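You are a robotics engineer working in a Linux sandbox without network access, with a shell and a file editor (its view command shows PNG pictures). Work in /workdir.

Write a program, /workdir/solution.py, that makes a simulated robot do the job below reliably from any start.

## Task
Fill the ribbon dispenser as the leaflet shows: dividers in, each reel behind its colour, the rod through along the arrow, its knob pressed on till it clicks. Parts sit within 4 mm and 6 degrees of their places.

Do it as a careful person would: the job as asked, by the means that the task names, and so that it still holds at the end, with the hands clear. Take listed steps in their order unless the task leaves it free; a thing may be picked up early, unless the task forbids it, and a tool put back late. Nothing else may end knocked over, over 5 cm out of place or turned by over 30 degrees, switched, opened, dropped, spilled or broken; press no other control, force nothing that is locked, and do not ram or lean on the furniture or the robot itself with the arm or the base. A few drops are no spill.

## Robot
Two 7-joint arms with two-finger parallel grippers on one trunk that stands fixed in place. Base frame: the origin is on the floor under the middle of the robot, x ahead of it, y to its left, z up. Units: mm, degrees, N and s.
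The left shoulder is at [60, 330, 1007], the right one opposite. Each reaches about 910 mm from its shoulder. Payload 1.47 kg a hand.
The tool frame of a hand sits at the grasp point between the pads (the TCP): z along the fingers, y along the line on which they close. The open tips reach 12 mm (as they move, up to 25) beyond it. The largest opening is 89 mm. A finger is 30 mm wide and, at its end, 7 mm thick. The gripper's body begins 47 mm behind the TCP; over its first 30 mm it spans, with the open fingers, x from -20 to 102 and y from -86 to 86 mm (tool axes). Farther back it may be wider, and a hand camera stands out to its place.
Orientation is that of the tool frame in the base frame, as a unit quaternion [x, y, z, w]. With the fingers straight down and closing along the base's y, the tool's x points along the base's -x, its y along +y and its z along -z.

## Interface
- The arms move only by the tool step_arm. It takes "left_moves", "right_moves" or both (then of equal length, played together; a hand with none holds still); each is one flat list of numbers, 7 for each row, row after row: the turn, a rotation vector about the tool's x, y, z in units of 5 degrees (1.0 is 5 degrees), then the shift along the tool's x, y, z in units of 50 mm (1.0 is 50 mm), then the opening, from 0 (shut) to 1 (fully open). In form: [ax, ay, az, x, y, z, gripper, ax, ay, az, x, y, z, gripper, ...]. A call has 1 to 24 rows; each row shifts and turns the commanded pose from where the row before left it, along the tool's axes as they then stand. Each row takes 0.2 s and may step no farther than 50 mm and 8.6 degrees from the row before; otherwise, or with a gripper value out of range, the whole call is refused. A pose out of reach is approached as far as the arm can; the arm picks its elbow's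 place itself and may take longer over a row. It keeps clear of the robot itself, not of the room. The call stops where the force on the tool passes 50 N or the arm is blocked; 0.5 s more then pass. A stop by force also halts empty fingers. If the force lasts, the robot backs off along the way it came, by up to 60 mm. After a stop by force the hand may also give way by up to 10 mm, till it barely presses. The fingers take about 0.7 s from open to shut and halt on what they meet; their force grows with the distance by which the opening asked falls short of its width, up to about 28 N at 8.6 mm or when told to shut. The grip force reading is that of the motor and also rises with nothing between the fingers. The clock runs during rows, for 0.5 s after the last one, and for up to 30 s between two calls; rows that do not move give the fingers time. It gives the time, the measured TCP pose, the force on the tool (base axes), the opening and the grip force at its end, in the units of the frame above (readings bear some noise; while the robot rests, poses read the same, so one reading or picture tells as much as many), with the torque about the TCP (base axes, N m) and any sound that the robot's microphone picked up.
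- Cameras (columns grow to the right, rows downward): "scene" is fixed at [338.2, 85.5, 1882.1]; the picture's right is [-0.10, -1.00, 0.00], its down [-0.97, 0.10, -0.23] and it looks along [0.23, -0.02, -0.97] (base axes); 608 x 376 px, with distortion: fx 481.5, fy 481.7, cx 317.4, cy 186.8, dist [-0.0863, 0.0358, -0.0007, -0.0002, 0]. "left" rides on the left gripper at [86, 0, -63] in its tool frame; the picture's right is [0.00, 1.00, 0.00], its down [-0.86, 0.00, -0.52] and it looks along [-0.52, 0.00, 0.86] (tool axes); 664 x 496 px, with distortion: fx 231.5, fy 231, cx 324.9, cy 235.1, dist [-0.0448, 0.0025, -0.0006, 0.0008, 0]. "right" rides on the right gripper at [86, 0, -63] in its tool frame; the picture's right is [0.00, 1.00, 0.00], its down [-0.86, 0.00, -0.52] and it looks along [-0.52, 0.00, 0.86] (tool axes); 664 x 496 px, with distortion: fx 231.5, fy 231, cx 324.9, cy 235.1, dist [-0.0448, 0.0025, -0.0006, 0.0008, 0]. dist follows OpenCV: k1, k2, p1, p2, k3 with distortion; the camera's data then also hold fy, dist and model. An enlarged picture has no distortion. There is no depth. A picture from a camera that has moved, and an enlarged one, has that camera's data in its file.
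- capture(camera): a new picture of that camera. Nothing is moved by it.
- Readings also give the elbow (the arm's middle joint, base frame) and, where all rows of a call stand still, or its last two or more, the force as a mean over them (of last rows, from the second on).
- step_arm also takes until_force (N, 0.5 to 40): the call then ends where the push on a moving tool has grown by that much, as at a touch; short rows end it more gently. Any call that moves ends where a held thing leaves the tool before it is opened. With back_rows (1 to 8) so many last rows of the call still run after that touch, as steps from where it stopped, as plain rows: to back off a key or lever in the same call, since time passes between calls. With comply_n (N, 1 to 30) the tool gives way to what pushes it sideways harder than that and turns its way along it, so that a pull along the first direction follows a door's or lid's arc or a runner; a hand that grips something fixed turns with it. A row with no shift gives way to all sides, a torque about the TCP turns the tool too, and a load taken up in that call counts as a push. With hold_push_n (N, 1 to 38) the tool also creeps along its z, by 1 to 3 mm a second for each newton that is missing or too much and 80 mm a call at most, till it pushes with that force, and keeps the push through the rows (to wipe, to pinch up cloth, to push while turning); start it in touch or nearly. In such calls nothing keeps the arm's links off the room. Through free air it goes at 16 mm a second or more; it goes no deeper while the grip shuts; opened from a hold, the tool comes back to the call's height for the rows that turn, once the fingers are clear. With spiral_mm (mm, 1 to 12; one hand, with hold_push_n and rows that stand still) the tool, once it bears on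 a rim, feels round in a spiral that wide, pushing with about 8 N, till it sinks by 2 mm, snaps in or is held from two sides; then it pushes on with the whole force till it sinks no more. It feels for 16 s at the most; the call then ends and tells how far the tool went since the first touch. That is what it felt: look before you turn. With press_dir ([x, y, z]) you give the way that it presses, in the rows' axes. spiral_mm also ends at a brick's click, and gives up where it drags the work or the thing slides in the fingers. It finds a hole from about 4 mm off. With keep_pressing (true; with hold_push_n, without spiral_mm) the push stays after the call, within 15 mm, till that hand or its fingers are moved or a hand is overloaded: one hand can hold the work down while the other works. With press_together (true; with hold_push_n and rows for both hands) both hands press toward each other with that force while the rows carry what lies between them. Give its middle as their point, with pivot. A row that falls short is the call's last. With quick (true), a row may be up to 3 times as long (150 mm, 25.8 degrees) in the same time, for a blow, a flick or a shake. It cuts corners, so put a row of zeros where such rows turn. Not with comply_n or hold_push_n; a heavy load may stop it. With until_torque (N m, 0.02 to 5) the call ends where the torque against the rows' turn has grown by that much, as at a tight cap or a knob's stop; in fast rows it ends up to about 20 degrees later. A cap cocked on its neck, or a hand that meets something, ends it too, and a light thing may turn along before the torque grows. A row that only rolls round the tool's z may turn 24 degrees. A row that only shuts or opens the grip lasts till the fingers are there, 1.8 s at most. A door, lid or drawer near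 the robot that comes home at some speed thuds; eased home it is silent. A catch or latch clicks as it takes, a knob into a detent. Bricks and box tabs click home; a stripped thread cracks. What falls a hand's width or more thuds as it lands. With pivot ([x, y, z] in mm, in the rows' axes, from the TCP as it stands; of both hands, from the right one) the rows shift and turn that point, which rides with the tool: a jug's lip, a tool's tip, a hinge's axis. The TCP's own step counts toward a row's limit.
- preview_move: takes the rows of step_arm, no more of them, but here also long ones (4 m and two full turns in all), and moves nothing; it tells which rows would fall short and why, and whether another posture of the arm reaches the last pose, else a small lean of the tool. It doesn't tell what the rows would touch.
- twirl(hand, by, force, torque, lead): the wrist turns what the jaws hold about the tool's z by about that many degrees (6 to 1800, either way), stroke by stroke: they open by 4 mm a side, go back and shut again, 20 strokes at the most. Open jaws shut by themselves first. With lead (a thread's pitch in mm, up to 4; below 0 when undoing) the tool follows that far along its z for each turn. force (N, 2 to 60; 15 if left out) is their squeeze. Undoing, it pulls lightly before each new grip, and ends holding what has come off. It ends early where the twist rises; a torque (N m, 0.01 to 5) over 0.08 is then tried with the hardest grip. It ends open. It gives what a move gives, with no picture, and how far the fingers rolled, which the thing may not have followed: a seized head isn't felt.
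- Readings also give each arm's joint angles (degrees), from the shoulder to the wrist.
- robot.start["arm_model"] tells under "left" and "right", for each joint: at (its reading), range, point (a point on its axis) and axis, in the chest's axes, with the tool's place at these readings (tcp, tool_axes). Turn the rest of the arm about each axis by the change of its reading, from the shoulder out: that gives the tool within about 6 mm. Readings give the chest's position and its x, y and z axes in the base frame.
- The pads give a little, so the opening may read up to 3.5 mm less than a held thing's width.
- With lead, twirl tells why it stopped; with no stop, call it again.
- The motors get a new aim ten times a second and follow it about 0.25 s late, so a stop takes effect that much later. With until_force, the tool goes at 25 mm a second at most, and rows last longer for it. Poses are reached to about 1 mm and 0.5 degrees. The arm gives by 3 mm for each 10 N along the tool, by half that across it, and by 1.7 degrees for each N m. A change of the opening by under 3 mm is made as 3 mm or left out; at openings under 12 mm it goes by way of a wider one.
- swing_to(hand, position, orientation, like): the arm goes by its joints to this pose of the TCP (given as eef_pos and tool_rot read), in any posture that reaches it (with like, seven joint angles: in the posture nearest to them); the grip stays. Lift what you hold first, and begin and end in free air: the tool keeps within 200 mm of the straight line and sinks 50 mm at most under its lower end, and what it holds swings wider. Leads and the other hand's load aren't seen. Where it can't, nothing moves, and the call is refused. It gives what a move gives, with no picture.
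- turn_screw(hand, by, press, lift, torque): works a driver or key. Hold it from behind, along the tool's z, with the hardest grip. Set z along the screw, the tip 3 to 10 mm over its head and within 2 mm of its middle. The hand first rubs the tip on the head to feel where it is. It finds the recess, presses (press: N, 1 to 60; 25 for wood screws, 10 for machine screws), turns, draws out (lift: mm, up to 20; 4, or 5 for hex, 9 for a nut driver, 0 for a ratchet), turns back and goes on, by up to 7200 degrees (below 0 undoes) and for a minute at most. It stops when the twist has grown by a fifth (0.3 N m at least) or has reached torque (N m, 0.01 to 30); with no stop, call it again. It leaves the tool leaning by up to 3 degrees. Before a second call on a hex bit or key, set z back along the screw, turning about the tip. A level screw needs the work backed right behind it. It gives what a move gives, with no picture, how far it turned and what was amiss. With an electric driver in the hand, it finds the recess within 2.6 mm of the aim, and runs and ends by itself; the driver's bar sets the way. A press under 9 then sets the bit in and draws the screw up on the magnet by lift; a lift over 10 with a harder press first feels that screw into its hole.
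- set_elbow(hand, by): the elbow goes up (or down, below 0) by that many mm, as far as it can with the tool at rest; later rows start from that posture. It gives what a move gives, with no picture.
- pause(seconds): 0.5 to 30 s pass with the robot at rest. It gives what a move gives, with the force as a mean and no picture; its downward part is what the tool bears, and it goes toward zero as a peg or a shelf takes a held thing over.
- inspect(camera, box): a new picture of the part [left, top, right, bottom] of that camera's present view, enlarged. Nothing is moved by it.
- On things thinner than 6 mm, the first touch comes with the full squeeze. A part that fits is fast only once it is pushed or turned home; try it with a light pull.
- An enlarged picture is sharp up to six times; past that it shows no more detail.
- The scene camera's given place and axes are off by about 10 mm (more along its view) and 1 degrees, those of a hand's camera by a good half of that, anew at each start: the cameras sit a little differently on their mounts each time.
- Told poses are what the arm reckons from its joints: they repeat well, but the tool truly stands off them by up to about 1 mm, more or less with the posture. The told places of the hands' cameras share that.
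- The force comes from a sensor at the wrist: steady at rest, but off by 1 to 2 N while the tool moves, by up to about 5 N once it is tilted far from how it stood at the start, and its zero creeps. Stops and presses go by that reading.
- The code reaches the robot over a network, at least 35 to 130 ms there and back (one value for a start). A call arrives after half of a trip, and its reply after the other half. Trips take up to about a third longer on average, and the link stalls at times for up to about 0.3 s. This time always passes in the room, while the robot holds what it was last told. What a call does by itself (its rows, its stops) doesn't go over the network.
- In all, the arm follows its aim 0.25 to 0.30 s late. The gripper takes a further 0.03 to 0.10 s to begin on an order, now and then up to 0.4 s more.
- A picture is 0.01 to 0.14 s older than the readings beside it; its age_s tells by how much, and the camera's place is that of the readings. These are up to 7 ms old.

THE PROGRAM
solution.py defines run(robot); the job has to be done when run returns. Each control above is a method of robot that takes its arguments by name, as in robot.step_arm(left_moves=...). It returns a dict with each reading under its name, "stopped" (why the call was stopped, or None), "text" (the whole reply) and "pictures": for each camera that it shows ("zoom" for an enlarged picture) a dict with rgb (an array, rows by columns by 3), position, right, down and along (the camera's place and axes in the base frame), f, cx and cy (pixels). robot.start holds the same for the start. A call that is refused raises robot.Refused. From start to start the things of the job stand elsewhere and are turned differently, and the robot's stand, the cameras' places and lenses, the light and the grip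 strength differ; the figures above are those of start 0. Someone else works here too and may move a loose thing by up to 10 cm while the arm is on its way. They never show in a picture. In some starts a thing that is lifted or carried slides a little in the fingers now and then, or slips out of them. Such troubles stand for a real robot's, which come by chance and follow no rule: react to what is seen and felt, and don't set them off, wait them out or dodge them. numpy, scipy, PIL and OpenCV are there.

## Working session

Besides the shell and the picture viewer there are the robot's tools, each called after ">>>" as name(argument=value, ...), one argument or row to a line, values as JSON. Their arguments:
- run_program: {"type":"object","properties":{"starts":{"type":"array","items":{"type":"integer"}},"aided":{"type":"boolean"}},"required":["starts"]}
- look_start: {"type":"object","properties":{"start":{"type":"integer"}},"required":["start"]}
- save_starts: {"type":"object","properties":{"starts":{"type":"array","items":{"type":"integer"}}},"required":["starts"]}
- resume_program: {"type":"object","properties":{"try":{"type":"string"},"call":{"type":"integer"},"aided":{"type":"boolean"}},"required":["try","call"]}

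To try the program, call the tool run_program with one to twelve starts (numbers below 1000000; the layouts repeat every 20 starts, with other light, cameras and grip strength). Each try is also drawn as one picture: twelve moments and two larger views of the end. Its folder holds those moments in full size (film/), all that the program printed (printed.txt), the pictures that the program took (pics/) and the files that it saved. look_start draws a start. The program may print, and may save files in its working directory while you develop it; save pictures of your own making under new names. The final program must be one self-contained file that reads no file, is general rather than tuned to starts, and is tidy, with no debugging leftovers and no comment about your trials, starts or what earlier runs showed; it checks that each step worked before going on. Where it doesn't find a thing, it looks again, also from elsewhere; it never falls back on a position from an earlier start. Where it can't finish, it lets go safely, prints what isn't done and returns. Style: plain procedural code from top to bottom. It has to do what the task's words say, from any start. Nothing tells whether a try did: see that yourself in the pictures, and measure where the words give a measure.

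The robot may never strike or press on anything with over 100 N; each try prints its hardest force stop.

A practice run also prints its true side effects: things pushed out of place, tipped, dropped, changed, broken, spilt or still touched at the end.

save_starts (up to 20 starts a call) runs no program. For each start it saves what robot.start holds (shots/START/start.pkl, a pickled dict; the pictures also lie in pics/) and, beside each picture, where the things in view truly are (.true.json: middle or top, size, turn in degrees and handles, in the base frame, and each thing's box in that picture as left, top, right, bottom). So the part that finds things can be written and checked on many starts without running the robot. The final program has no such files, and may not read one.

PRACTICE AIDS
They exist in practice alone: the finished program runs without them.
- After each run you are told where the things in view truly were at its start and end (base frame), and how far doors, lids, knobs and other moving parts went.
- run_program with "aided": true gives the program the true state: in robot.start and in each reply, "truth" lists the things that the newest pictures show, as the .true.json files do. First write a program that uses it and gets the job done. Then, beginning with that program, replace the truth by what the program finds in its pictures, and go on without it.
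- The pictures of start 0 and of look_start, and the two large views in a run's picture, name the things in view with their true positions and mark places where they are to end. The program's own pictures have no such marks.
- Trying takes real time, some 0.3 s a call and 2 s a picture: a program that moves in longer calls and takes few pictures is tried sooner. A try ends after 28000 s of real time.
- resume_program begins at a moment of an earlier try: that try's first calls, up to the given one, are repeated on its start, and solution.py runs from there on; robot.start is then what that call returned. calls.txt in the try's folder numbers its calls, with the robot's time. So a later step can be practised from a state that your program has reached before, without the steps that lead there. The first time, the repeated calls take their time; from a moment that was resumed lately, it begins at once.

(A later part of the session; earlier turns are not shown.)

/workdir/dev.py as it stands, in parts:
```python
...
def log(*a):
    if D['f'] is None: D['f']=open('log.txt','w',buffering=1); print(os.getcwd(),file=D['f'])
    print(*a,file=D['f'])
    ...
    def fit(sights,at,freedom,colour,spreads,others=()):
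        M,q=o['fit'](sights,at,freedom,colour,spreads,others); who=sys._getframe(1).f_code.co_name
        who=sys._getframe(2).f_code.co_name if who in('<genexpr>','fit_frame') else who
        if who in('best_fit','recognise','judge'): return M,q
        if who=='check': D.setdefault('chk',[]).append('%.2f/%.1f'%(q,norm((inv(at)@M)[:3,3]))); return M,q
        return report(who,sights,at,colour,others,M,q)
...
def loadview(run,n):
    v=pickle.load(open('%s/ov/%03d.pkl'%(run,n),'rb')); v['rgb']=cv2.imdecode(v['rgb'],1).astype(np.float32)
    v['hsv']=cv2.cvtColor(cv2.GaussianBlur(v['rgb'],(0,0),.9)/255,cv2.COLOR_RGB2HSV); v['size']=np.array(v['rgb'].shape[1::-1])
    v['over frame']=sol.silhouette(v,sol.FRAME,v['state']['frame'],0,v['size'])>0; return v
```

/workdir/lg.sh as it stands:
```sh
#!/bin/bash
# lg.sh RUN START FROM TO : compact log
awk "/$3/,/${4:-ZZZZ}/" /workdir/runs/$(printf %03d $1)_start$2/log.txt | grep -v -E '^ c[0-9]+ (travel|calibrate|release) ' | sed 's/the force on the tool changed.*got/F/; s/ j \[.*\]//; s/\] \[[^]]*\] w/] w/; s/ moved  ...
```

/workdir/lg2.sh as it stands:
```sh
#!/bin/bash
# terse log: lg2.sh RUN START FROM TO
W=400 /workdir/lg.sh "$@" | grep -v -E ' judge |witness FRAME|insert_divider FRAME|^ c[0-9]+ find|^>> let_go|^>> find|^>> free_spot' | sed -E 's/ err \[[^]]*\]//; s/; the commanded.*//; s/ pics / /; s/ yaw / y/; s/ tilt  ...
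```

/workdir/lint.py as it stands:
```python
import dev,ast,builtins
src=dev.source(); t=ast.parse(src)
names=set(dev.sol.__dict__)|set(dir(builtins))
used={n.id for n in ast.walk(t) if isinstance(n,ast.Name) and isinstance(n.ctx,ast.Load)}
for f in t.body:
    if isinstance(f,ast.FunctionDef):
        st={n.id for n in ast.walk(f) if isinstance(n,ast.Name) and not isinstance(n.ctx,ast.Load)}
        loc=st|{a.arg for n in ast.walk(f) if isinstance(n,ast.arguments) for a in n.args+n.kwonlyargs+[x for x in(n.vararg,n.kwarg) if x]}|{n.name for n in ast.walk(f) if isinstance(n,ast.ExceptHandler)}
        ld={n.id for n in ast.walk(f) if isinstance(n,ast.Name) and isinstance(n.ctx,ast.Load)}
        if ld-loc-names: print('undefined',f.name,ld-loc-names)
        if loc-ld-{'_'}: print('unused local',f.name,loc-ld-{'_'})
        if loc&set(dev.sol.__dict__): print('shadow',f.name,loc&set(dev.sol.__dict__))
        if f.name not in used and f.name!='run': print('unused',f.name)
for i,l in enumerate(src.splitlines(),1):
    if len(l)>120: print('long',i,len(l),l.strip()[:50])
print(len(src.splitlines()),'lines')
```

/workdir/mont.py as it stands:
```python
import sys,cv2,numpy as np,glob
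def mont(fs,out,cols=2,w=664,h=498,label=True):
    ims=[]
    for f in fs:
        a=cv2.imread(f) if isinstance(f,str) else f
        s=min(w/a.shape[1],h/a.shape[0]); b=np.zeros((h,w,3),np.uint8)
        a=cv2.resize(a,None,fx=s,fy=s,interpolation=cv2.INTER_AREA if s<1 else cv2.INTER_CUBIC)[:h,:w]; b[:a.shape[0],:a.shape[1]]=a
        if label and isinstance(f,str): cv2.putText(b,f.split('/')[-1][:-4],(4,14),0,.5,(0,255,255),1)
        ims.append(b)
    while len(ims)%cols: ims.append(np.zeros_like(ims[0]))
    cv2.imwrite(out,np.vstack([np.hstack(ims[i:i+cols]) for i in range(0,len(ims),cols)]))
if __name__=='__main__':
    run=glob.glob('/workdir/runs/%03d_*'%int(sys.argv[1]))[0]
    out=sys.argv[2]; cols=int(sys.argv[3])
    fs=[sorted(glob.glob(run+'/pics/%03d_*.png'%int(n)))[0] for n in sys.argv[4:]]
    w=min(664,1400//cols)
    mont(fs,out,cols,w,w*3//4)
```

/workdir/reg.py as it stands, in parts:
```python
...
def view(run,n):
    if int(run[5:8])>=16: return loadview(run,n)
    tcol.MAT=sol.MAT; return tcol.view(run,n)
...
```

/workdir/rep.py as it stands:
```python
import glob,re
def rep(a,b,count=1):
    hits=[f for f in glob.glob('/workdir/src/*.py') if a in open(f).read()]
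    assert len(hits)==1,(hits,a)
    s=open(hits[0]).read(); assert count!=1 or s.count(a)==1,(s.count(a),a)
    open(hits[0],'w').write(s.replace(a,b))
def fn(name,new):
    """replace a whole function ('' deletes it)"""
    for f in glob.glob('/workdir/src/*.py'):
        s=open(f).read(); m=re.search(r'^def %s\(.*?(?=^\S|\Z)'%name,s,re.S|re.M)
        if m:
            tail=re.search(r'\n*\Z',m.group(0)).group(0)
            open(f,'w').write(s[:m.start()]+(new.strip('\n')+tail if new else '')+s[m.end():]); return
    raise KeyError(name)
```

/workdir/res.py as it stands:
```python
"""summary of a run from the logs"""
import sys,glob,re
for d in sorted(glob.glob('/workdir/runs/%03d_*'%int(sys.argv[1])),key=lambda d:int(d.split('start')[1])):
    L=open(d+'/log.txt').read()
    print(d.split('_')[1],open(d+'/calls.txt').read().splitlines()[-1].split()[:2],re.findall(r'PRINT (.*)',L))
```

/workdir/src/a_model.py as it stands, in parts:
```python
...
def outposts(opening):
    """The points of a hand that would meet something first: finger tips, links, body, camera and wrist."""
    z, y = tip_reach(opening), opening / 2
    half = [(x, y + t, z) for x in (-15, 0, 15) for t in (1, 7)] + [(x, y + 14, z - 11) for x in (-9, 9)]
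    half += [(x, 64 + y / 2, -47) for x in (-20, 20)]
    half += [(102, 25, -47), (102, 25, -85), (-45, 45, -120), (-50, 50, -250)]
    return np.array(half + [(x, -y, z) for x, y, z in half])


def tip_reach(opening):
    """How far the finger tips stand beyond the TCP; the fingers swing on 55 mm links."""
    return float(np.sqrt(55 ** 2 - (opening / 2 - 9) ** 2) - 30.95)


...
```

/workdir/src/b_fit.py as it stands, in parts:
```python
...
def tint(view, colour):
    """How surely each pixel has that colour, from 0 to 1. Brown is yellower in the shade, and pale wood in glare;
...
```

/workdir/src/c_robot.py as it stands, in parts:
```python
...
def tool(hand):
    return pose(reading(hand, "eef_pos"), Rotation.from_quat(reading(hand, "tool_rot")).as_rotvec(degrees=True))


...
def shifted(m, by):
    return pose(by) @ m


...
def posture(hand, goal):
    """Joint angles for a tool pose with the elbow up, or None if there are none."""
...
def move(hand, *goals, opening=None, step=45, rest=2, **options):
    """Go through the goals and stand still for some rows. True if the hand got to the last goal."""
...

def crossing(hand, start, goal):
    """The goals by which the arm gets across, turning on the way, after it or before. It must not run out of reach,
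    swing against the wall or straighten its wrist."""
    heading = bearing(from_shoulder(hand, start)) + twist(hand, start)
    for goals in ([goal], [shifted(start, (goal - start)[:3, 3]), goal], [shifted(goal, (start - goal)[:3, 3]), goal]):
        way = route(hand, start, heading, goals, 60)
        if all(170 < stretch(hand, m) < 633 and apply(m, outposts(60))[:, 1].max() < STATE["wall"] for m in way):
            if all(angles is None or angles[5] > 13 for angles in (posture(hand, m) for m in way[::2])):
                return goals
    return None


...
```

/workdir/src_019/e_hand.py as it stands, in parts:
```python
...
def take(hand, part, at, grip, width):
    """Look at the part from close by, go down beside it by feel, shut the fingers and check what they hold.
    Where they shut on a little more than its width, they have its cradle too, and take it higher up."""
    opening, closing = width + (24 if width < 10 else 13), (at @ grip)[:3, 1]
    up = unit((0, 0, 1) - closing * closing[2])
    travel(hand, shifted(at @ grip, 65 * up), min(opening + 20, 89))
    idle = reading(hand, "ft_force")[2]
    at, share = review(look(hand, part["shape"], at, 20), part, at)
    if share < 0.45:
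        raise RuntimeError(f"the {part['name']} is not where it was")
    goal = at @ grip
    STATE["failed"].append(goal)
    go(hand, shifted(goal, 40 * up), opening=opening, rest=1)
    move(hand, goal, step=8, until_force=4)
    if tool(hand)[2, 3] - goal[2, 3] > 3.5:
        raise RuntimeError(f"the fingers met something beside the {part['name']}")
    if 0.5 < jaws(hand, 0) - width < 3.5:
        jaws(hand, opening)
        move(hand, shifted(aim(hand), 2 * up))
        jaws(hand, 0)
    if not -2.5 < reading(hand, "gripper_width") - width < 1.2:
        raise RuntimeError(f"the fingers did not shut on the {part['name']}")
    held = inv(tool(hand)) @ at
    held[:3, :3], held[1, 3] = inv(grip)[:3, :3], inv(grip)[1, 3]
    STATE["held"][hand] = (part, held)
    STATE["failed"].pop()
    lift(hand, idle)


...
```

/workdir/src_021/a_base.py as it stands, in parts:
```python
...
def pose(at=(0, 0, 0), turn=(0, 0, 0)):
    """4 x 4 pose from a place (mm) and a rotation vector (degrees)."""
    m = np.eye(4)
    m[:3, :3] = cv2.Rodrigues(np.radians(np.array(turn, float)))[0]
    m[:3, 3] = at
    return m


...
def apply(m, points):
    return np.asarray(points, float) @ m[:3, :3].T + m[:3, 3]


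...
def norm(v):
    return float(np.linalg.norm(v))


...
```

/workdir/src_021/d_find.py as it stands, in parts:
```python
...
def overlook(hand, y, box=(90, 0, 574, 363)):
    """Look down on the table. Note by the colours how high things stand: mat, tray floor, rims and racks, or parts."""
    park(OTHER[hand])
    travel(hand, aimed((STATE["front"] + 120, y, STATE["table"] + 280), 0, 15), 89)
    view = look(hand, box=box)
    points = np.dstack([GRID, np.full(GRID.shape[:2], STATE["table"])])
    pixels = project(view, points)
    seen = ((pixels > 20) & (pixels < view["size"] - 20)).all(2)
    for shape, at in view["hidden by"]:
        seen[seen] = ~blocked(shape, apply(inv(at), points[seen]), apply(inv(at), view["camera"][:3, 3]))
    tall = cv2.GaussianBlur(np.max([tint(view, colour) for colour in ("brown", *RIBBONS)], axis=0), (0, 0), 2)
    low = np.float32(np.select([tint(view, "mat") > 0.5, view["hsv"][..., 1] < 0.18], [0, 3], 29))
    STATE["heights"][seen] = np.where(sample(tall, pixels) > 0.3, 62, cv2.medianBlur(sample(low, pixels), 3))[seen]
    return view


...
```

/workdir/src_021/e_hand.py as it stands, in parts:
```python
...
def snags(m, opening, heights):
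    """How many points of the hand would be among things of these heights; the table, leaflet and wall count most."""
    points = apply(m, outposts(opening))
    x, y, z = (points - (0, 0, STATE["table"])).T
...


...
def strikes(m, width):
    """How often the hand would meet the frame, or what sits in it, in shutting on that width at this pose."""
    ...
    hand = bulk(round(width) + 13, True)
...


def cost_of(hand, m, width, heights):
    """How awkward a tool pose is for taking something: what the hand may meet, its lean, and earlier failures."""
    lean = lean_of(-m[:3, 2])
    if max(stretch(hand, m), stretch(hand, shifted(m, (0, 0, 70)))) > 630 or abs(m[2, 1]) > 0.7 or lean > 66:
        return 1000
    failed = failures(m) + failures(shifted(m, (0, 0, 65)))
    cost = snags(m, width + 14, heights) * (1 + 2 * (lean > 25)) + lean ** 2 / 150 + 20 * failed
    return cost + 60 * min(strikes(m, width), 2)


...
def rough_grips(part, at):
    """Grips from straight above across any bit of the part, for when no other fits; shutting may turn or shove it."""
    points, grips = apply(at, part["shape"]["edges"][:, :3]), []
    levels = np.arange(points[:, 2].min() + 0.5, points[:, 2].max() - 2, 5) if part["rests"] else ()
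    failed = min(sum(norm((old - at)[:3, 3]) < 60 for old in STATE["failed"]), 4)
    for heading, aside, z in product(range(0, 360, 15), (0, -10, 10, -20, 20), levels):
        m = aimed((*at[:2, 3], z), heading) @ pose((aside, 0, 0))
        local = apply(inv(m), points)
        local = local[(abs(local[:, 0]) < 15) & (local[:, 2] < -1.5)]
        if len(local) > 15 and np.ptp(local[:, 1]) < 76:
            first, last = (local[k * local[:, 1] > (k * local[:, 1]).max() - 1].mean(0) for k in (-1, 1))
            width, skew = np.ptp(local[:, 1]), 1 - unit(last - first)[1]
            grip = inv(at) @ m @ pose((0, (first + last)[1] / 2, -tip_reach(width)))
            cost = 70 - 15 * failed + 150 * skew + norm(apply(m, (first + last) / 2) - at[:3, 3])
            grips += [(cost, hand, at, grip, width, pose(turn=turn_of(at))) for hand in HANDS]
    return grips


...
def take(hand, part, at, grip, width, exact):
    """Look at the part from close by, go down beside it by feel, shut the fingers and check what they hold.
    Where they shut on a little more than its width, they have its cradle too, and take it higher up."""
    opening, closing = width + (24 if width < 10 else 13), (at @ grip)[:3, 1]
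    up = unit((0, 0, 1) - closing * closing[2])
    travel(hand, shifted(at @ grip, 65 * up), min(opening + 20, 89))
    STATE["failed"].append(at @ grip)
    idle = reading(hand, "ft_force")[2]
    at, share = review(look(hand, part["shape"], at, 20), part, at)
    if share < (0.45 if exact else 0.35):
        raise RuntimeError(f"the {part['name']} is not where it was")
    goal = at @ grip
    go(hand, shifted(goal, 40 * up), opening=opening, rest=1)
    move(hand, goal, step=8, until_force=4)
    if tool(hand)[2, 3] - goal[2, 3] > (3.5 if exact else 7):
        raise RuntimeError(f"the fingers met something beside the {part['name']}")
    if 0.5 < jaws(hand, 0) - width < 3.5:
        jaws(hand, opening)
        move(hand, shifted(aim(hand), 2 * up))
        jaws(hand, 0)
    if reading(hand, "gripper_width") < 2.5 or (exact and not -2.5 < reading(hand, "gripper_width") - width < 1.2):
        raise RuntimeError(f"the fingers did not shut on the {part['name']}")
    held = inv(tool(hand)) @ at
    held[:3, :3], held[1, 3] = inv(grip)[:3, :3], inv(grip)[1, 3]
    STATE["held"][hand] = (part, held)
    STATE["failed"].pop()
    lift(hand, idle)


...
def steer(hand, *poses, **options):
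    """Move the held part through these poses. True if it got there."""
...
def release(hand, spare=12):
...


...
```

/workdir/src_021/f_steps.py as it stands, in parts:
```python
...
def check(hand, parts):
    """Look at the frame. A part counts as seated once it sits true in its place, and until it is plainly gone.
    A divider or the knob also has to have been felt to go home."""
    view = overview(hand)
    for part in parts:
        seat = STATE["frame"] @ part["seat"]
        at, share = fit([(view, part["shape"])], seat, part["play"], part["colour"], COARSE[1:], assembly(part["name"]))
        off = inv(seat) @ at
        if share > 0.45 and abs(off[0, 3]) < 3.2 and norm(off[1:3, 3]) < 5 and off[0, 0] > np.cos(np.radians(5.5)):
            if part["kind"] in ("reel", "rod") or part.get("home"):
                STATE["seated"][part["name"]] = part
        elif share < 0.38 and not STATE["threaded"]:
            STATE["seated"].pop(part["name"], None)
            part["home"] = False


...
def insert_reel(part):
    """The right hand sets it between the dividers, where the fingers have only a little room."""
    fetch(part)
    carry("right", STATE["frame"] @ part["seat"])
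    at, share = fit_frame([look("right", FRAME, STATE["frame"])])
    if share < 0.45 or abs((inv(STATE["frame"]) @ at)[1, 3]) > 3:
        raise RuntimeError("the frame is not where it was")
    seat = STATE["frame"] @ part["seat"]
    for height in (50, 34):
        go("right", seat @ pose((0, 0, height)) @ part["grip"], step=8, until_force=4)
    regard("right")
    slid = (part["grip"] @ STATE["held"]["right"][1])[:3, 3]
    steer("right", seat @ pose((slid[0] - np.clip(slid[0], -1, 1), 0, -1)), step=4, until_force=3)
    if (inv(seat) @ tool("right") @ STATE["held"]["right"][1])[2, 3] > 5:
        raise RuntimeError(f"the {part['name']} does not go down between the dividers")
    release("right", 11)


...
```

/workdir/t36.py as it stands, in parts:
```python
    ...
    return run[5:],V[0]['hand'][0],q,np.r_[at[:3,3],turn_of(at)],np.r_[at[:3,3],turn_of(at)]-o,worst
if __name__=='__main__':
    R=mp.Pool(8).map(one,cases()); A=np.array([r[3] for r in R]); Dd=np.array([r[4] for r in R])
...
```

```bash
cd /workdir; grep -n "c57[0-9] \|c59[0-4] \|call 574\|call 593" runs/022_start9/log.txt | cut -c1-230; grep "take r.*STOP" runs/022_start9/log.txt | cut -c1-130; python - <<'E'
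from mont import mont
import glob
f=sorted(glob.glob('/workdir/runs/022_start9/ov/f137_*'))+sorted(glob.glob('/workdir/runs/022_start9/ov/f138_*'))+sorted(glob.glob('/workdir/runs/022_start9/ov/f142_*'))
mont(f,'/workdir/my/a.jpg',4,450,340)
E
python res.py 16 2>&1 | cut -c1-200 | head -20
```

```text
657: c571 travel r: [ 496.7 -270.7  828.8] h80 err [-0.08 -0.12 -0.  ] [-0.09 -0.14  0.03] w 54.4 F [0.3, -0.5, 0.6] j [ -18   19    1  131   68   67 -148] 
659: c573 take r: [ 497.2 -270.3  802.8] h80 err [-0.38  0.07 -0.37] [-0.05 -0.15  0.21] w 34.4 F [0.1, -0.4, 0.8] j [ -18   23    1  130   70   66 -151] 
660:   ! call 574 stopped in row 5 (right hand): the force on the tool changed by as much as was asked; the commanded pose now lies on the row's line, as far along as the tool got []
661: c574 take r: [ 497.6 -270.4  773.5] h80 err [-0.05 -0.02 10.33] [-0.09 -0.1   0.15] w 34.4 F [0.5, 0.0, 0.8] j [ -18   28    2  129   71   64 -154] STOP
664: c575 release r: [ 497.6 -270.2  773.7] h80  w 46.2 F [0.1, 0.3, 1.5] j [ -18   28    2  129   71   64 -154] 
665: c576 release r: [ 497.8 -270.6  843.6] h80 err [ 0.2  -0.31 -0.03] [-0.07  0.01 -0.02] w 46.2 F [0.2, -0.5, 0.8] j [ -18   17    1  132   67   68 -146] 
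666: c577 travel r: [ 498.1 -270.8  904.2] h80 err [ 0.4  -0.35 -0.74] [-0.13  0.12 -0.04] w 46.2 F [0.2, -0.3, 0.3] j [ -18    8    1  132   64   72 -138] 
667: c579 travel r: [ 430.2 -517.3 1000.3] h0 err [ 0.2 -0.3  0.3] [0.1  0.24 0.12] w 46.2 F [0.0, -0.2, 0.6] j [-30 -18   1 132   6  58 -32] 
684: c590 travel r: [ 495.9 -266.6  830.6] h-104 err [-0.83 -0.09 -0.38] [-0.03 -0.22 -0.08] w 54.8 F [0.2, -0.5, 0.8] j [ -1   6   0 138  50  40  63] 
686: c592 take r: [ 497.  -267.1  807. ] h-105 err [ 0.67 -0.25  0.17] [-0.17 -0.21  0.23] w 34.8 F [0.1, -0.6, 0.8] j [ -1  10   0 138  54  37  59] 
687:   ! call 593 stopped in row 5 (right hand): the force on the tool changed by as much as was asked; the commanded pose now lies on the row's line, as far along as the tool got []
688: c593 take r: [ 497.1 -267.1  781.5] h-105 err [ 0.69 -0.23 14.67] [-0.21 -0.34  0.12] w 34.8 F [0.3, -1.0, 1.9] j [ -2  14   1 137  58  34  54] STOP
691: c594 release r: [ 496.3 -266.8  781.6] h-105  w 46.6 F [0.1, -0.5, 0.6] j [ -1  14   1 137  57  35  55] 
 c574 take r: [ 497.6 -270.4  773.5] h80 err [-0.05 -0.02 10.33] [-0.09 -0.1   0.15] w 34.4 F [0.5, 0.0, 0.8] j [ -18   28    2  1
 c593 take r: [ 497.1 -267.1  781.5] h-105 err [ 0.69 -0.23 14.67] [-0.21 -0.34  0.12] w 34.8 F [0.3, -1.0, 1.9] j [ -2  14   1 13
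 c612 take r: [ 500.4 -263.2  777.7] h90 err [ 0.04  0.48 10.15] [-0.02 -0.   -0.  ] w 34.8 F [-0.3, -0.6, 1.7] j [ 11  15  -2 134
 c631 take r: [ 500.4 -263.1  777.7] h-90 err [-0.13  0.21  9.05] [-0.17  0.07 -0.03] w 35.1 F [-0.2, -0.4, 1.5] j [ 10  15  -2 13
 c650 take r: [ 490.5 -270.   777.9] h60 err [-0.19 -0.06  8.88] [0.1  0.03 0.05] w 32.6 F [0.4, -0.6, 0.6] j [  9  13  -1 136   0
 c669 take r: [ 510.9 -270.4  777.7] h120 err [ 0.02 -0.48  9.31] [ 0.22  0.07 -0.17] w 31.4 F [-0.2, -0.9, 1.7] j [   7   16    1
 c688 take r: [ 490.4 -270.1  777.8] h-119 err [0.66 0.11 8.97] [ 0.1  -0.02  0.05] w 31.8 F [0.1, -0.9, 1.8] j [  8  13   0 136  
start6 ['825', '1308.7'] ['Trouble: the divider 1 slipped out.', 'Trouble: the rod is not where it was.', 'Trouble: the rod does not go through.', 'Trouble: the divider 4 is not where it was.', 'Troub
start7 ['567', '928.7'] ['Trouble: the fingers did not shut on the frame.', 'The dispenser is filled.']
start9 ['187', '255.7'] ['Trouble: swing_to was refused: it found no way there; nothing moved.', 'Trouble: swing_to was refused: it found no way there; nothing moved.', 'Trouble: swing_to was refused:
start11 ['672', '1150.9'] ['Trouble: the fingers met something beside the divider 3.', 'Trouble: the divider 3 is not where it was.', 'Trouble: the divider 4 is not where it was.', 'Trouble: the divid
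start13 ['387', '626.3'] ['Trouble: the fingers met something beside the divider 5.', 'Trouble: the divider 5 is not where it was.', 'Trouble: the divider 5 is not where it was.', 'Trouble: the divide
start15 ['586', '998.4'] ['Trouble: the rod is not where it was.', 'The dispenser is filled.']
start16 ['602', '911.5'] ['Trouble: the divider 5 is not where it was.', 'Trouble: the divider 5 is not where it was.', 'Trouble: the divider 5 is not where it was.', 'Trouble: the fingers did not shu
start17 ['1016', '1850.0'] ['Trouble: the divider 5 is not where it was.', 'Trouble: the divider 5 is not where it was.', 'Trouble: the divider 5 is not where it was.', 'Trouble: the rod does not go t
```

View /workdir/my/a.jpg

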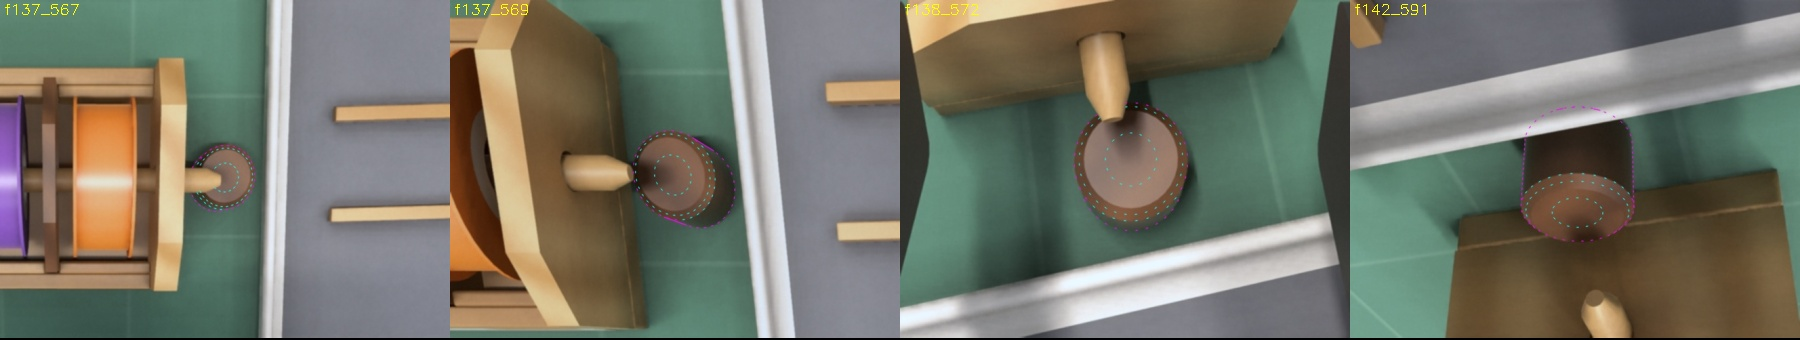

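```bash
cd /workdir; grep -n "TRUE.*satin\|TRUE.*frame\|PRINT\|<< check\|>> start_rod" runs/016_start6/log.txt | tail -42 | head -22 | cut -c1-200; echo; W=150 ./lg2.sh 22 13 '>> insert_reel green' | grep -v " carry \|TRUE" | head -36
```

```text
634:   TRUE 528 yellow satin reel [591.0, -86.0, 776.0] 1.0 90 was [593. -43. 776.]
635:   TRUE 528 red satin reel [590.0, -125.0, 776.0] 1.0 90 was [593. -81. 776.]
636:   TRUE 528 green satin reel [591.0, -162.0, 776.0] 1.0 90 was [ 593. -119.  776.]
637:   TRUE 528 purple satin reel [592.0, -200.0, 776.0] 1.0 90 was [ 594. -157.  776.]
638:   TRUE 528 orange satin reel [591.0, -239.0, 776.0] 0.0 90 was [ 594. -196.  776.]
664:   TRUE 547 blue satin reel [587.0, -52.0, 776.0] 1.0 90 was [588. -48. 776.]
665:   TRUE 547 yellow satin reel [590.0, -90.0, 776.0] 1.0 90 was [591. -86. 776.]
666:   TRUE 547 green satin reel [590.0, -166.0, 776.0] 1.0 90 was [ 591. -162.  776.]
667:   TRUE 547 purple satin reel [591.0, -204.0, 776.0] 1.0 90 was [ 592. -200.  776.]
673:   TRUE 549 dispenser frame [588.0, -186.0, 768.0] -89.0 0 was [ 590. -144.  768.]
678:   TRUE 549 blue satin reel [586.0, -91.0, 776.0] 1.0 90 was [587. -52. 776.]
679:   TRUE 549 yellow satin reel [588.0, -128.0, 776.0] 1.0 90 was [590. -90. 776.]
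680:   TRUE 549 red satin reel [588.0, -167.0, 776.0] 0.0 90 was [ 590. -125.  776.]
681:   TRUE 549 green satin reel [588.0, -205.0, 776.0] 0.0 90 was [ 590. -166.  776.]
682:   TRUE 549 purple satin reel [589.0, -242.0, 776.0] -179.0 90 was [ 591. -204.  776.]
683:   TRUE 549 orange satin reel [589.0, -281.0, 776.0] -179.0 90 was [ 591. -239.  776.]
695:PRINT Trouble: the rod does not go through.
720:   TRUE 575 dispenser frame [594.0, -25.0, 776.0] -90.0 4 was [ 588. -186.  768.]
725:   TRUE 575 blue satin reel [594.0, 69.0, 790.0] 135.0 94 was [586. -91. 776.]
726:   TRUE 575 yellow satin reel [595.0, 32.0, 787.0] 111.0 94 was [ 588. -128.  776.]
727:   TRUE 575 red satin reel [595.0, -7.0, 785.0] 129.0 94 was [ 588. -167.  776.]
728:   TRUE 575 green satin reel [596.0, -44.0, 783.0] 144.0 94 was [ 588. -205.  776.]

>> insert_reel green reel
 fit100 recognise REEL [440] q1.10 [618.3 -279.6 770.3|0 0.1 86.3] vs [-1.7 -0.6 -0.7] y176 t90
 fit101 recognise REEL [440, 442] q1.07 [618.2 -279.6 770|0.1 0.1 86.3] vs [-1.8 -0.6 -1. ] y176 t90
<< find [618.2 -279.6 770|0.1 0.1 86.3]
>> take right green reel
 fit102 review REEL [445] q0.99 [619.2 -279.7 770.9|-0 -0.2 -93.6] vs [-0.8 -0.7 -0.1] y176 t90
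 c446 take r: [ 619.7 -279.9 823.6] h86 w 64.7 F [0.1, -0.3, 0.1] 
 c447 take r: [ 619.5 -279.5 784.2] h86 w 64.7 F [0.8, -0.3, 0.1] 
 c448 take r: [ 619.6 -279.5 784.2] h86 w 51.2 F [0.7, -0.4, 0.2] 
 fit103 insert_reel FRAME [451] q0.98 [595.5 -70.7 776.1|0.1 -0.2 -89.9] vs [-0.5 -0.7 0.1] y-90 t0
 c452 insert_reel r: [595.1 -89.6 838.1] h90 w 51.2 F [0.5, -0.8, 0.1] 
 c453 insert_reel r: [595.6 -89.4 822.9] h90 w 51.2 F [0.8, -0.3, -0.1] 
 fit104 regard REEL [454] q0.79 [595.6 -89.4 809.6|0.1 -0.1 -89.8] vs [-0.4 -0.4 -0.4] y-4 t90
 ! call 455 stopped in row 6 (right hand): F []
 c455 insert_reel r: [595.7 -89.3 808.4] h90 w 51.2 F [0.6, -0.2, 0.8] STOP
PRINT Trouble: the green reel does not go down between the dividers.
<< free_spot [484 -84 765.9|0 0 -89.8]
>> put_down right
 fit105 regard REEL [457] q0.81 [484.3 -83.8 835.1|-0.1 -0.6 -89.8] vs [-0.7 -0.8 0.1] y-37 t90
 c458 put_down r: [484.3 -84.2 799.4] h90 w 51.2 F [0.6, -0.1, 0] 
 ! call 459 stopped in row 9 (right hand): F []
 c459 put_down r: [484.3 -84.2 779.1] h90 w 51.2 F [0.5, -0.6, 0.8] STOP
>> check right
<< check 8 0.94/0.2 0.94/0.5 0.81/1.6 0.94/0.4 0.93/0.3 0.79/1 0.82/1.1 0.82/1.2 0.00/1.7
>> insert_reel green reel
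 fit107 recognise REEL [472] q1.09 [484.7 -85.2 766.6|-0 0.2 90.3] vs [-0.3 -1.2 0.6] y-180 t90
 fit108 recognise REEL [472, 474] q1.07 [484.2 -85.3 766.4|-0 0.1 90] vs [-0.8 -1.3 0.4] y-180 t90
<< find [484.2 -85.3 766.4|-0 0.1 90]
>> take right green reel
 fit109 review REEL [477] q1.00 [484.5 -84.3 765.9|-0 -0.1 -89.7] vs [-0.5 -0.3 -0.1] y-180 t90
 c478 take r: [484.5 -84.3 819. ] h90 w 64.7 F [0.3, -0.1, -0.2] 
 c479 take r: [484.5 -83.9 778.7] h90 w 64.7 F [0.3, -0.1, 0.3] 
 c480 take r: [484.5 -83.9 778.7] h90 w 51.5 F [0.4, 0, 0.2] 
 fit110 insert_reel FRAME [483] q1.00 [595.3 -70.9 776|0.1 -0.3 -89.9] vs [-0.6 -1. 0. ] y-90 t0
 c484 insert_reel r: [595.6 -89.2 838.7] h90 w 51.5 F [0.2, -0.2, -0.2] 
 c485 insert_reel r: [595.7 -89.6 822.9] h90 w 51.5 F [0.5, -0.1, 0.1] 
```

```bash
cd /workdir; cat > t37.py <<'E'
from dev import *
import re,multiprocessing as mp
cv2.setNumThreads(1)
def one(f):
    run=f[:-8]; L=open(f).read().splitlines(); out=[]; last=None
    for l in L:
        m=re.search(r'locate_frame FRAME pics \[(\d+)\] q(\S+) \[(.*?)\]',l)
        if m: last=m
        if l.startswith('<< check') and len(l.split())>8 and last:
            v=loadview(run,int(last.group(1))); p=np.array(last.group(3).replace('|',' ').split(),float)
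            F=pose(p[:3]); F[:3,:3]=Rotation.from_euler('xyz',p[3:],degrees=True).as_matrix()
            T={t['name']:np.array(t['centre']) for t in v['truth']}
            oth=[(FRAME,F)]+[(DIVIDER,F@pose((x,0,0))) for x in SLOTS]
            for k,c in enumerate(('blue','yellow','red','green','purple','orange')[:len(l.split())-8]):
                seat=F@pose((BAYS[k],0,0)); o=oth+[(REEL,F@pose((BAYS[j],0,0))) for j in range(min(6,len(l.split())-8)) if j!=k]
                at,q=fit([(v,REEL)],seat,(3,float(os.environ.get('Y',1)),1,0,3,4),c,COARSE[1:],o)
                t=T.get(c+' satin reel')
                if t is not None and 'dispenser frame' in T and q>.45:
                    tr=F[:3,:3].T@(t-T['dispenser frame']-(0,0,8))-(BAYS[k],0,0)
                    out.append((run[5:],v['n'],v['hand'][0],k,q,(inv(seat)@at)[:3,3],tr,np.degrees(np.arccos((inv(seat)@at)[0,0]))))
    return out
if __name__=='__main__':
    R=sum(mp.Pool(2).map(one,sorted(glob.glob('runs/017_*/log.txt')+glob.glob('runs/022_*/log.txt'))),[])
    for h in 'lr':
        M=np.array([r[5] for r in R if r[2]==h]); T=np.array([r[6] for r in R if r[2]==h])
        print(h,len(M),'meas mean',M.mean(0),'sd',M.std(0),'err mean',(M-T).mean(0),'sd',(M-T).std(0),'max',abs(M-T).max(0),'ang',np.percentile([r[7] for r in R if r[2]==h],[50,99,100]))
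    seen=set()
    for r in R:
        if (norm(r[5][:2])>2.1 or norm(r[6][:2])>2.6) and (r[0],r[3]) not in seen: seen.add((r[0],r[3])); print(*r[:4],'%.2f'%r[4],r[5],r[6])
E
python t37.py; Y=2.5 python t37.py
```

```text
l 120 meas mean [0.62 0.16 0.64] sd [0.65 0.79 0.25] err mean [0.65 0.06 0.64] sd [0.54 0.4  0.23] max [1.86 1.23 1.06] ang [2.03 3.42 3.53]
r 505 meas mean [-0.54  0.16  0.51] sd [0.65 0.82 0.26] err mean [-0.55  0.06  0.47] sd [0.51 0.41 0.36] max [1.75 1.19 1.45] ang [2.06 2.93 3.17]
017_start19 475 l 4 0.69 [ 2.2  -0.12  0.56] [ 1.   0.3 -0.1]
017_start19 523 r 0 0.77 [-1.01  1.31  0.27] [-0.99  2.5   0.34]
017_start9 556 l 0 0.94 [1.85 1.13 0.71] [-0.01  1.5   0.  ]
022_start11 493 l 4 0.70 [2.01 0.74 0.75] [ 2.01  0.59 -0.2 ]
022_start15 640 r 0 0.79 [-0.64  1.72  0.24] [-0.01  2.83  0.01]
022_start2 486 l 0 0.94 [ 2.51 -1.21  0.89] [ 1.01 -1.82  0.16]
022_start2 486 l 3 0.69 [2.   1.15 0.84] [ 0.99  1.17 -0.03]
022_start2 486 l 4 0.66 [2.35 0.34 0.69] [ 1.    0.51 -0.1 ]
022_start7 381 r 0 0.79 [-1.18  3.07  0.32] [-0.01  2.83  0.01]
022_start9 304 r 0 0.82 [-1.52  1.67  0.16] [-1.01  1.66  0.  ]
l 120 meas mean [0.6  0.17 0.62] sd [0.62 0.82 0.26] err mean [0.63 0.07 0.62] sd [0.53 0.4  0.24] max [1.86 1.18 1.06] ang [1.99 3.33 3.54]
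r 505 meas mean [-0.55  0.16  0.5 ] sd [0.65 0.85 0.26] err mean [-0.56  0.07  0.46] sd [0.52 0.41 0.37] max [1.76 1.18 1.42] ang [2.06 2.94 3.16]
017_start19 475 l 4 0.68 [ 2.17 -0.14  0.58] [ 1.   0.3 -0.1]
017_start19 523 r 0 0.74 [-1.19  1.39  0.2 ] [-0.99  2.5   0.34]
022_start11 493 l 4 0.69 [2.01 0.76 0.75] [ 2.01  0.59 -0.2 ]
022_start15 640 r 0 0.82 [-0.9   1.85  0.14] [-0.01  2.83  0.01]
022_start2 486 l 3 0.69 [2.02 1.19 0.83] [ 0.99  1.17 -0.03]
022_start2 486 l 4 0.65 [2.34 0.35 0.7 ] [ 1.    0.51 -0.1 ]
022_start6 316 r 0 0.78 [-1.35 -1.79  0.14] [-1.01 -1.5  -0.  ]
022_start7 381 r 0 0.81 [-1.29  3.18  0.24] [-0.01  2.83  0.01]
022_start9 304 r 0 0.81 [-1.54  1.72  0.16] [-1.01  1.66  0.  ]
```

```bash
cd /workdir; python - <<'E'
from rep import *
rep('''        if share > 0.45 and abs(off[0, 3]) < 3.2 and norm(off[1:3, 3]) < 5 and off[0, 0] > np.cos(np.radians(5.5)):''','''        if share > 0.45 and norm(off[:2, 3]) < 3.2 and abs(off[2, 3]) < 3.5 and off[0, 0] > np.cos(np.radians(5.5)):''')
rep('''        elif share < 0.38 and not STATE["threaded"]:''','''        elif (share < 0.38 or share > 0.6 and norm(off[:2, 3]) > 4) and not STATE["threaded"]:''')
rep('''until it is plainly gone.''','''until it is plainly off it.''')
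rep('''    steer("right", seat @ pose((slid[0] - np.clip(slid[0], -1, 1), 0, -1)), step=4, until_force=3)
    if (inv(seat) @ tool("right") @ STATE["held"]["right"][1])[2, 3] > 5:
        raise RuntimeError(f"the {part['name']} does not go down between the dividers")
    release("right", 11)
''','''    for x in slid[0] - np.clip(slid[0], -1, 1) + np.array([0, 1, -1, 2, -2]):
        steer("right", seat @ pose((x, 0, 32)), step=5, rest=1)
        steer("right", seat @ pose((x, 0, -1)), step=4, until_force=3)
        if (inv(seat) @ tool("right") @ STATE["held"]["right"][1])[2, 3] < 5:
            return release("right", 11)
    raise RuntimeError(f"the {part['name']} does not go down between the dividers")
''')
rep('''    if tool(hand)[2, 3] - goal[2, 3] > (3.5 if exact else 7):
        raise RuntimeError(f"the fingers met something beside the {part['name']}")
''','''    if tool(hand)[2, 3] - goal[2, 3] > 3.5:
        x, y, z = apply(inv(tool(hand)) @ at, part["shape"]["edges"][:, :3]).T
        between = y[(abs(x) < 15) & (z < tip_reach(width) - 3)]
        if exact or not len(between) or np.ptp(between) < width - 2:
            raise RuntimeError(f"the fingers met something beside the {part['name']}")
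        move(hand, shifted(aim(hand), up * (0.5 + max(tip_reach(width) - tip_reach(opening), 0))), rest=1)
''')
rep('''    low = np.float32(np.select([tint(view, "mat") > 0.5, view["hsv"][..., 1] < 0.18], [0, 3], 29))
''','''    mat, (_, saturation, value) = tint(view, "mat") > 0.5, cv2.split(view["hsv"])
    bright = value > 1.2 * value[mat].sum() / max(mat.sum(), 1)
    low = np.float32(np.select([mat, saturation > 0.18, bright], [0, 29, 14], 3))
''')
rep('for x in (-15, 0, 15) for t in (1, 7)]','for x in (-15, -7.5, 0, 7.5, 15) for t in (1, 7)]')
rep('''    cost = snags(m, width + 14, heights) * (1 + 2 * (lean > 25)) + lean ** 2 / 150 + 20 * failed
    return cost + 60 * min(strikes(m, width), 2)''','''    fixed, loose = divmod(snags(m, width + 14, heights), 100)
    cost = 100 * fixed + min(loose * (0.7 + 1.3 * (lean > 25) + 3 * setbacks(m)), 60) + lean ** 2 / 150 + 20 * failed
    return cost + 60 * min(strikes(m, width), 2)''')
rep('''    failed = min(sum(norm((old - at)[:3, 3]) < 60 for old in STATE["failed"]), 4)
''','')
rep('70 - 15 * failed + 150','70 - 15 * setbacks(at) + 150')
rep('''def crossing(hand''','''def setbacks(m):
    """How often, up to four times, something went wrong near this place."""
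    return min(sum(norm((old - m)[:3, 3]) < 60 for old in STATE["failed"]), 4)


def crossing(hand''')
E
python lint.py; W=170 ./lg2.sh 22 9 'INJECT divider' 'did not get' | tail -14;  W=170 ./lg2.sh 22 7 'INJECT rod' 'ends are not' | tail -32
```

```text
1544 lines
>> check left
 TRUE 223 divider [515, 234, 774] -92 22 was [538. 228. 768.]
<< check 4 0.91/0.5 0.77/0.2 0.97/0.2 0.93/0.3 0.21/2.6
>> insert_divider divider 5
 fit52 recognise DIV [227] q0.83 [528 233.7 772.4|78.5 5.9 89.7] vs [10.1 -0.3 -2.2] y-92 t22
 fit53 recognise DIV [227, 229] q0.88 [515.4 234.6 776.3|-14.8 17.1 88.4] vs [ 1.1 -0.3 -0.5] y-92 t22
<< find [515.4 234.6 776.3|-14.8 17.1 88.4]
>> take left divider 5
 fit54 review DIV [232] q0.79 [515.1 235.4 777.1|14.6 -17.4 -92] vs [0.8 0.5 0.3] y-92 t22
 fit55 review DIV [232, 227, 229] q0.84 [515.6 234.9 775.6|14.9 -17.5 -92] vs [ 1.4 -0. -1.1] y-92 t22
 c233 take l: [506.4 251.6 827.7] h-2 w 27.8 F [0.3, -0.4, -0.3] 
 c234 take l: [505.7 239.7 789.9] h-2 w 27.8 F [0.2, -0.4, 0] 
 c235 take l: [505.7 239.8 789.9] h-2 w 4.1 F [0.1, 0, -0.1] 
PRINT Trouble: the divider 5 did not get to its place.
 c692 take r: [685.2 -86.6 771.2] h34 w 34.3 F [-0.9, -1.4, 1.1] 
 c693 take r: [685.2 -86.5 771.3] h34 w 22.1 F [-0.4, -0.8, 1.4] 
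 c694 carry r: [685.3 -86.9 841.1] h34 w 22.1 F [-0.6, -1.1, 1.1] 
>> put_down right
 c695 carry r: [ 707.9 -179.1 841.2] h94 w 22.1 F [-0.9, -0.7, 0.8] 
 TRUE 696 rod end knob [708, -179, 821] -176 90 was [685. -87. 751.]
 fit158 regard KNOB [696] q0.92 [708 -179.3 822.1|-0 -0.2 93.8] vs [-0. -0.3 1.1] y-176 t90
 c697 put_down r: [ 707.9 -179.7 791.2] h94 w 22.1 F [-1.1, -0.6, 1.1] 
 ! call 698 stopped in row 9 (right hand): F []
 c698 put_down r: [ 707.6 -179.5 771. ] h94 w 22.1 F [-0.9, -0.6, 1.6] STOP
 TRUE 704 rod end knob [707, -179, 751] -176 90 was [ 708. -179. 821.]
 fit159 recognise KNOB [705] q0.98 [705.4 -179 754.4|-0 0.1 -175.5] vs [-1.6 0. 3.4] y-176 t90
 fit160 recognise KNOB [705, 707] q0.89 [705.7 -179.2 752.5|-0 0.2 -178.7] vs [-1.3 -0.2 1.5] y-176 t90
<< find [705.7 -179.2 752.5|-0 0.2 -178.7]
>> face_hole knob
 fit161 face_hole KNOB [710] q0.41 [705 -178.9 752.1|0 -0.3 1.2] vs [-2. 0.1 1.1] y-176 t90
<< face_hole [705.7 -179.2 752.5|-0 0.2 -178.7]
>> take right knob
 fit162 review KNOB [714] q0.46 [707.5 -177.8 751.9|0 0.2 -176.4] vs [0.5 1.2 0.9] y-176 t90
 c715 take r: [ 693. -179. 809.8] h3 w 34.3 F [-0.6, -0.5, 1.1] 
 c716 take r: [ 693.4 -179.1 770.2] h4 w 34.3 F [-0.8, -1.2, 1] 
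 c717 take r: [ 693.4 -179.1 770.2] h4 w 18.7 F [-0.7, -1, 1] 
PRINT Trouble: the fingers did not shut on the knob.
>> check right
<< check 12 0.82/0.5 0.83/0.7 0.80/0.6 0.94/0.4 0.89/0.6 0.81/3.1 0.81/1.9 0.83/1.5 0.67/1.1 0.70/0.9 0.67/1.5 0.80/0.6 0.00/1.6
>> press_knob knob
 fit164 recognise KNOB [729] q0.92 [706.2 -177.6 752.9|24.6 6.7 2] vs [-0.8 0.4 1.9] y-176 t90
 fit165 recognise KNOB [729, 731] q0.64 [706.8 -177.9 751.5|27.9 3.3 2.3] vs [-0.2 0.1 0.5] y-176 t90
<< find [706.8 -177.9 751.5|27.9 3.3 2.3]
>> face_hole knob
 fit166 face_hole KNOB [734] q0.38 [709.2 -178.9 750.5|28 3.4 2.6] vs [ 2.2 -0.9 -0.5] y-176 t90
PRINT Trouble: the knob's ends are not to be seen.
```

```bash
cd /workdir; python - <<'E'
from rep import *
rep('''            if all(angles is None or angles[5] > 13 for angles in (posture(hand, m) for m in way[::2])):
                return goals''','''            bends = [90 if angles is None else angles[5] for angles in (posture(hand, m) for m in (*way[::2], goal))]
            if min(bends) > min(13, bends[0] - 2, bends[-1] - 2):
                return goals''')
from mont import mont
import glob
f=sum([sorted(glob.glob('/workdir/runs/022_start7/ov/f%d_*'%k)) for k in (160,161,162,165,166,167,168)],[])
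mont(f[:10],'/workdir/my/a.jpg',5,360,270)
E
W=170 ./lg2.sh 22 7 'ends are not' | grep "fit\|<<\|take r" | head -20
```

```text
<< check 12 0.87/0.4 0.81/0.6 0.79/0.6 0.93/0.4 0.89/0.7 0.83/3.1 0.81/1.8 0.80/1.4 0.70/1 0.74/0.9 0.64/1.5 0.82/0.5 0.00/1.5
 fit168 recognise KNOB [746] q1.00 [706.8 -177.8 751.7|-42 -0.4 93.7] vs [-0.2 0.2 0.7] y-176 t90
 fit169 recognise KNOB [746, 748] q0.99 [706.9 -177.9 751|-40.2 -0.4 93.8] vs [-0.1 0.1 0. ] y-176 t90
<< find [706.9 -177.9 751|-40.2 -0.4 93.8]
 fit170 face_hole KNOB [751] q0.93 [707 -178.5 752.1|-40.2 -0.4 93.8] vs [ 0. -0.5 1.1] y-176 t90
 fit171 face_hole KNOB [757] q0.85 [705.8 -179.2 750.5|40.2 0.6 -86.4] vs [-1.2 -1.2 -0.5] y-176 t90
<< face_hole [706.9 -177.9 751|-40.2 -0.4 93.8]
>> take right knob
 fit172 review KNOB [763] q0.97 [706.9 -177.9 752|0 -0.4 93.7] vs [-0.1 0.1 1. ] y-176 t90
 c764 take r: [ 705.5 -164. 810.4] h-86 w 34.8 F [-1, -0.9, 1.6] 
 c765 take r: [ 705.4 -164.2 770.1] h-86 w 34.8 F [-1.1, -0.9, 1.1] 
 c766 take r: [ 705.3 -164.2 770.1] h-86 w 22.1 F [-1.1, -1, 1] 
 fit174 regard KNOB [775] q0.97 [588.9 -263.6 777.7|-0.2 0.2 -90] vs [-0.1 -0.6 0.7] y-1 t91
<< check 13 0.88/0.6 0.92/0.4 0.76/0.5 0.93/0.3 0.88/0.7 0.86/3.3 0.81/1.6 0.82/1.3 0.69/0.9 0.78/1 0.63/1.2 0.29/0.3 0.93/0.8
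```

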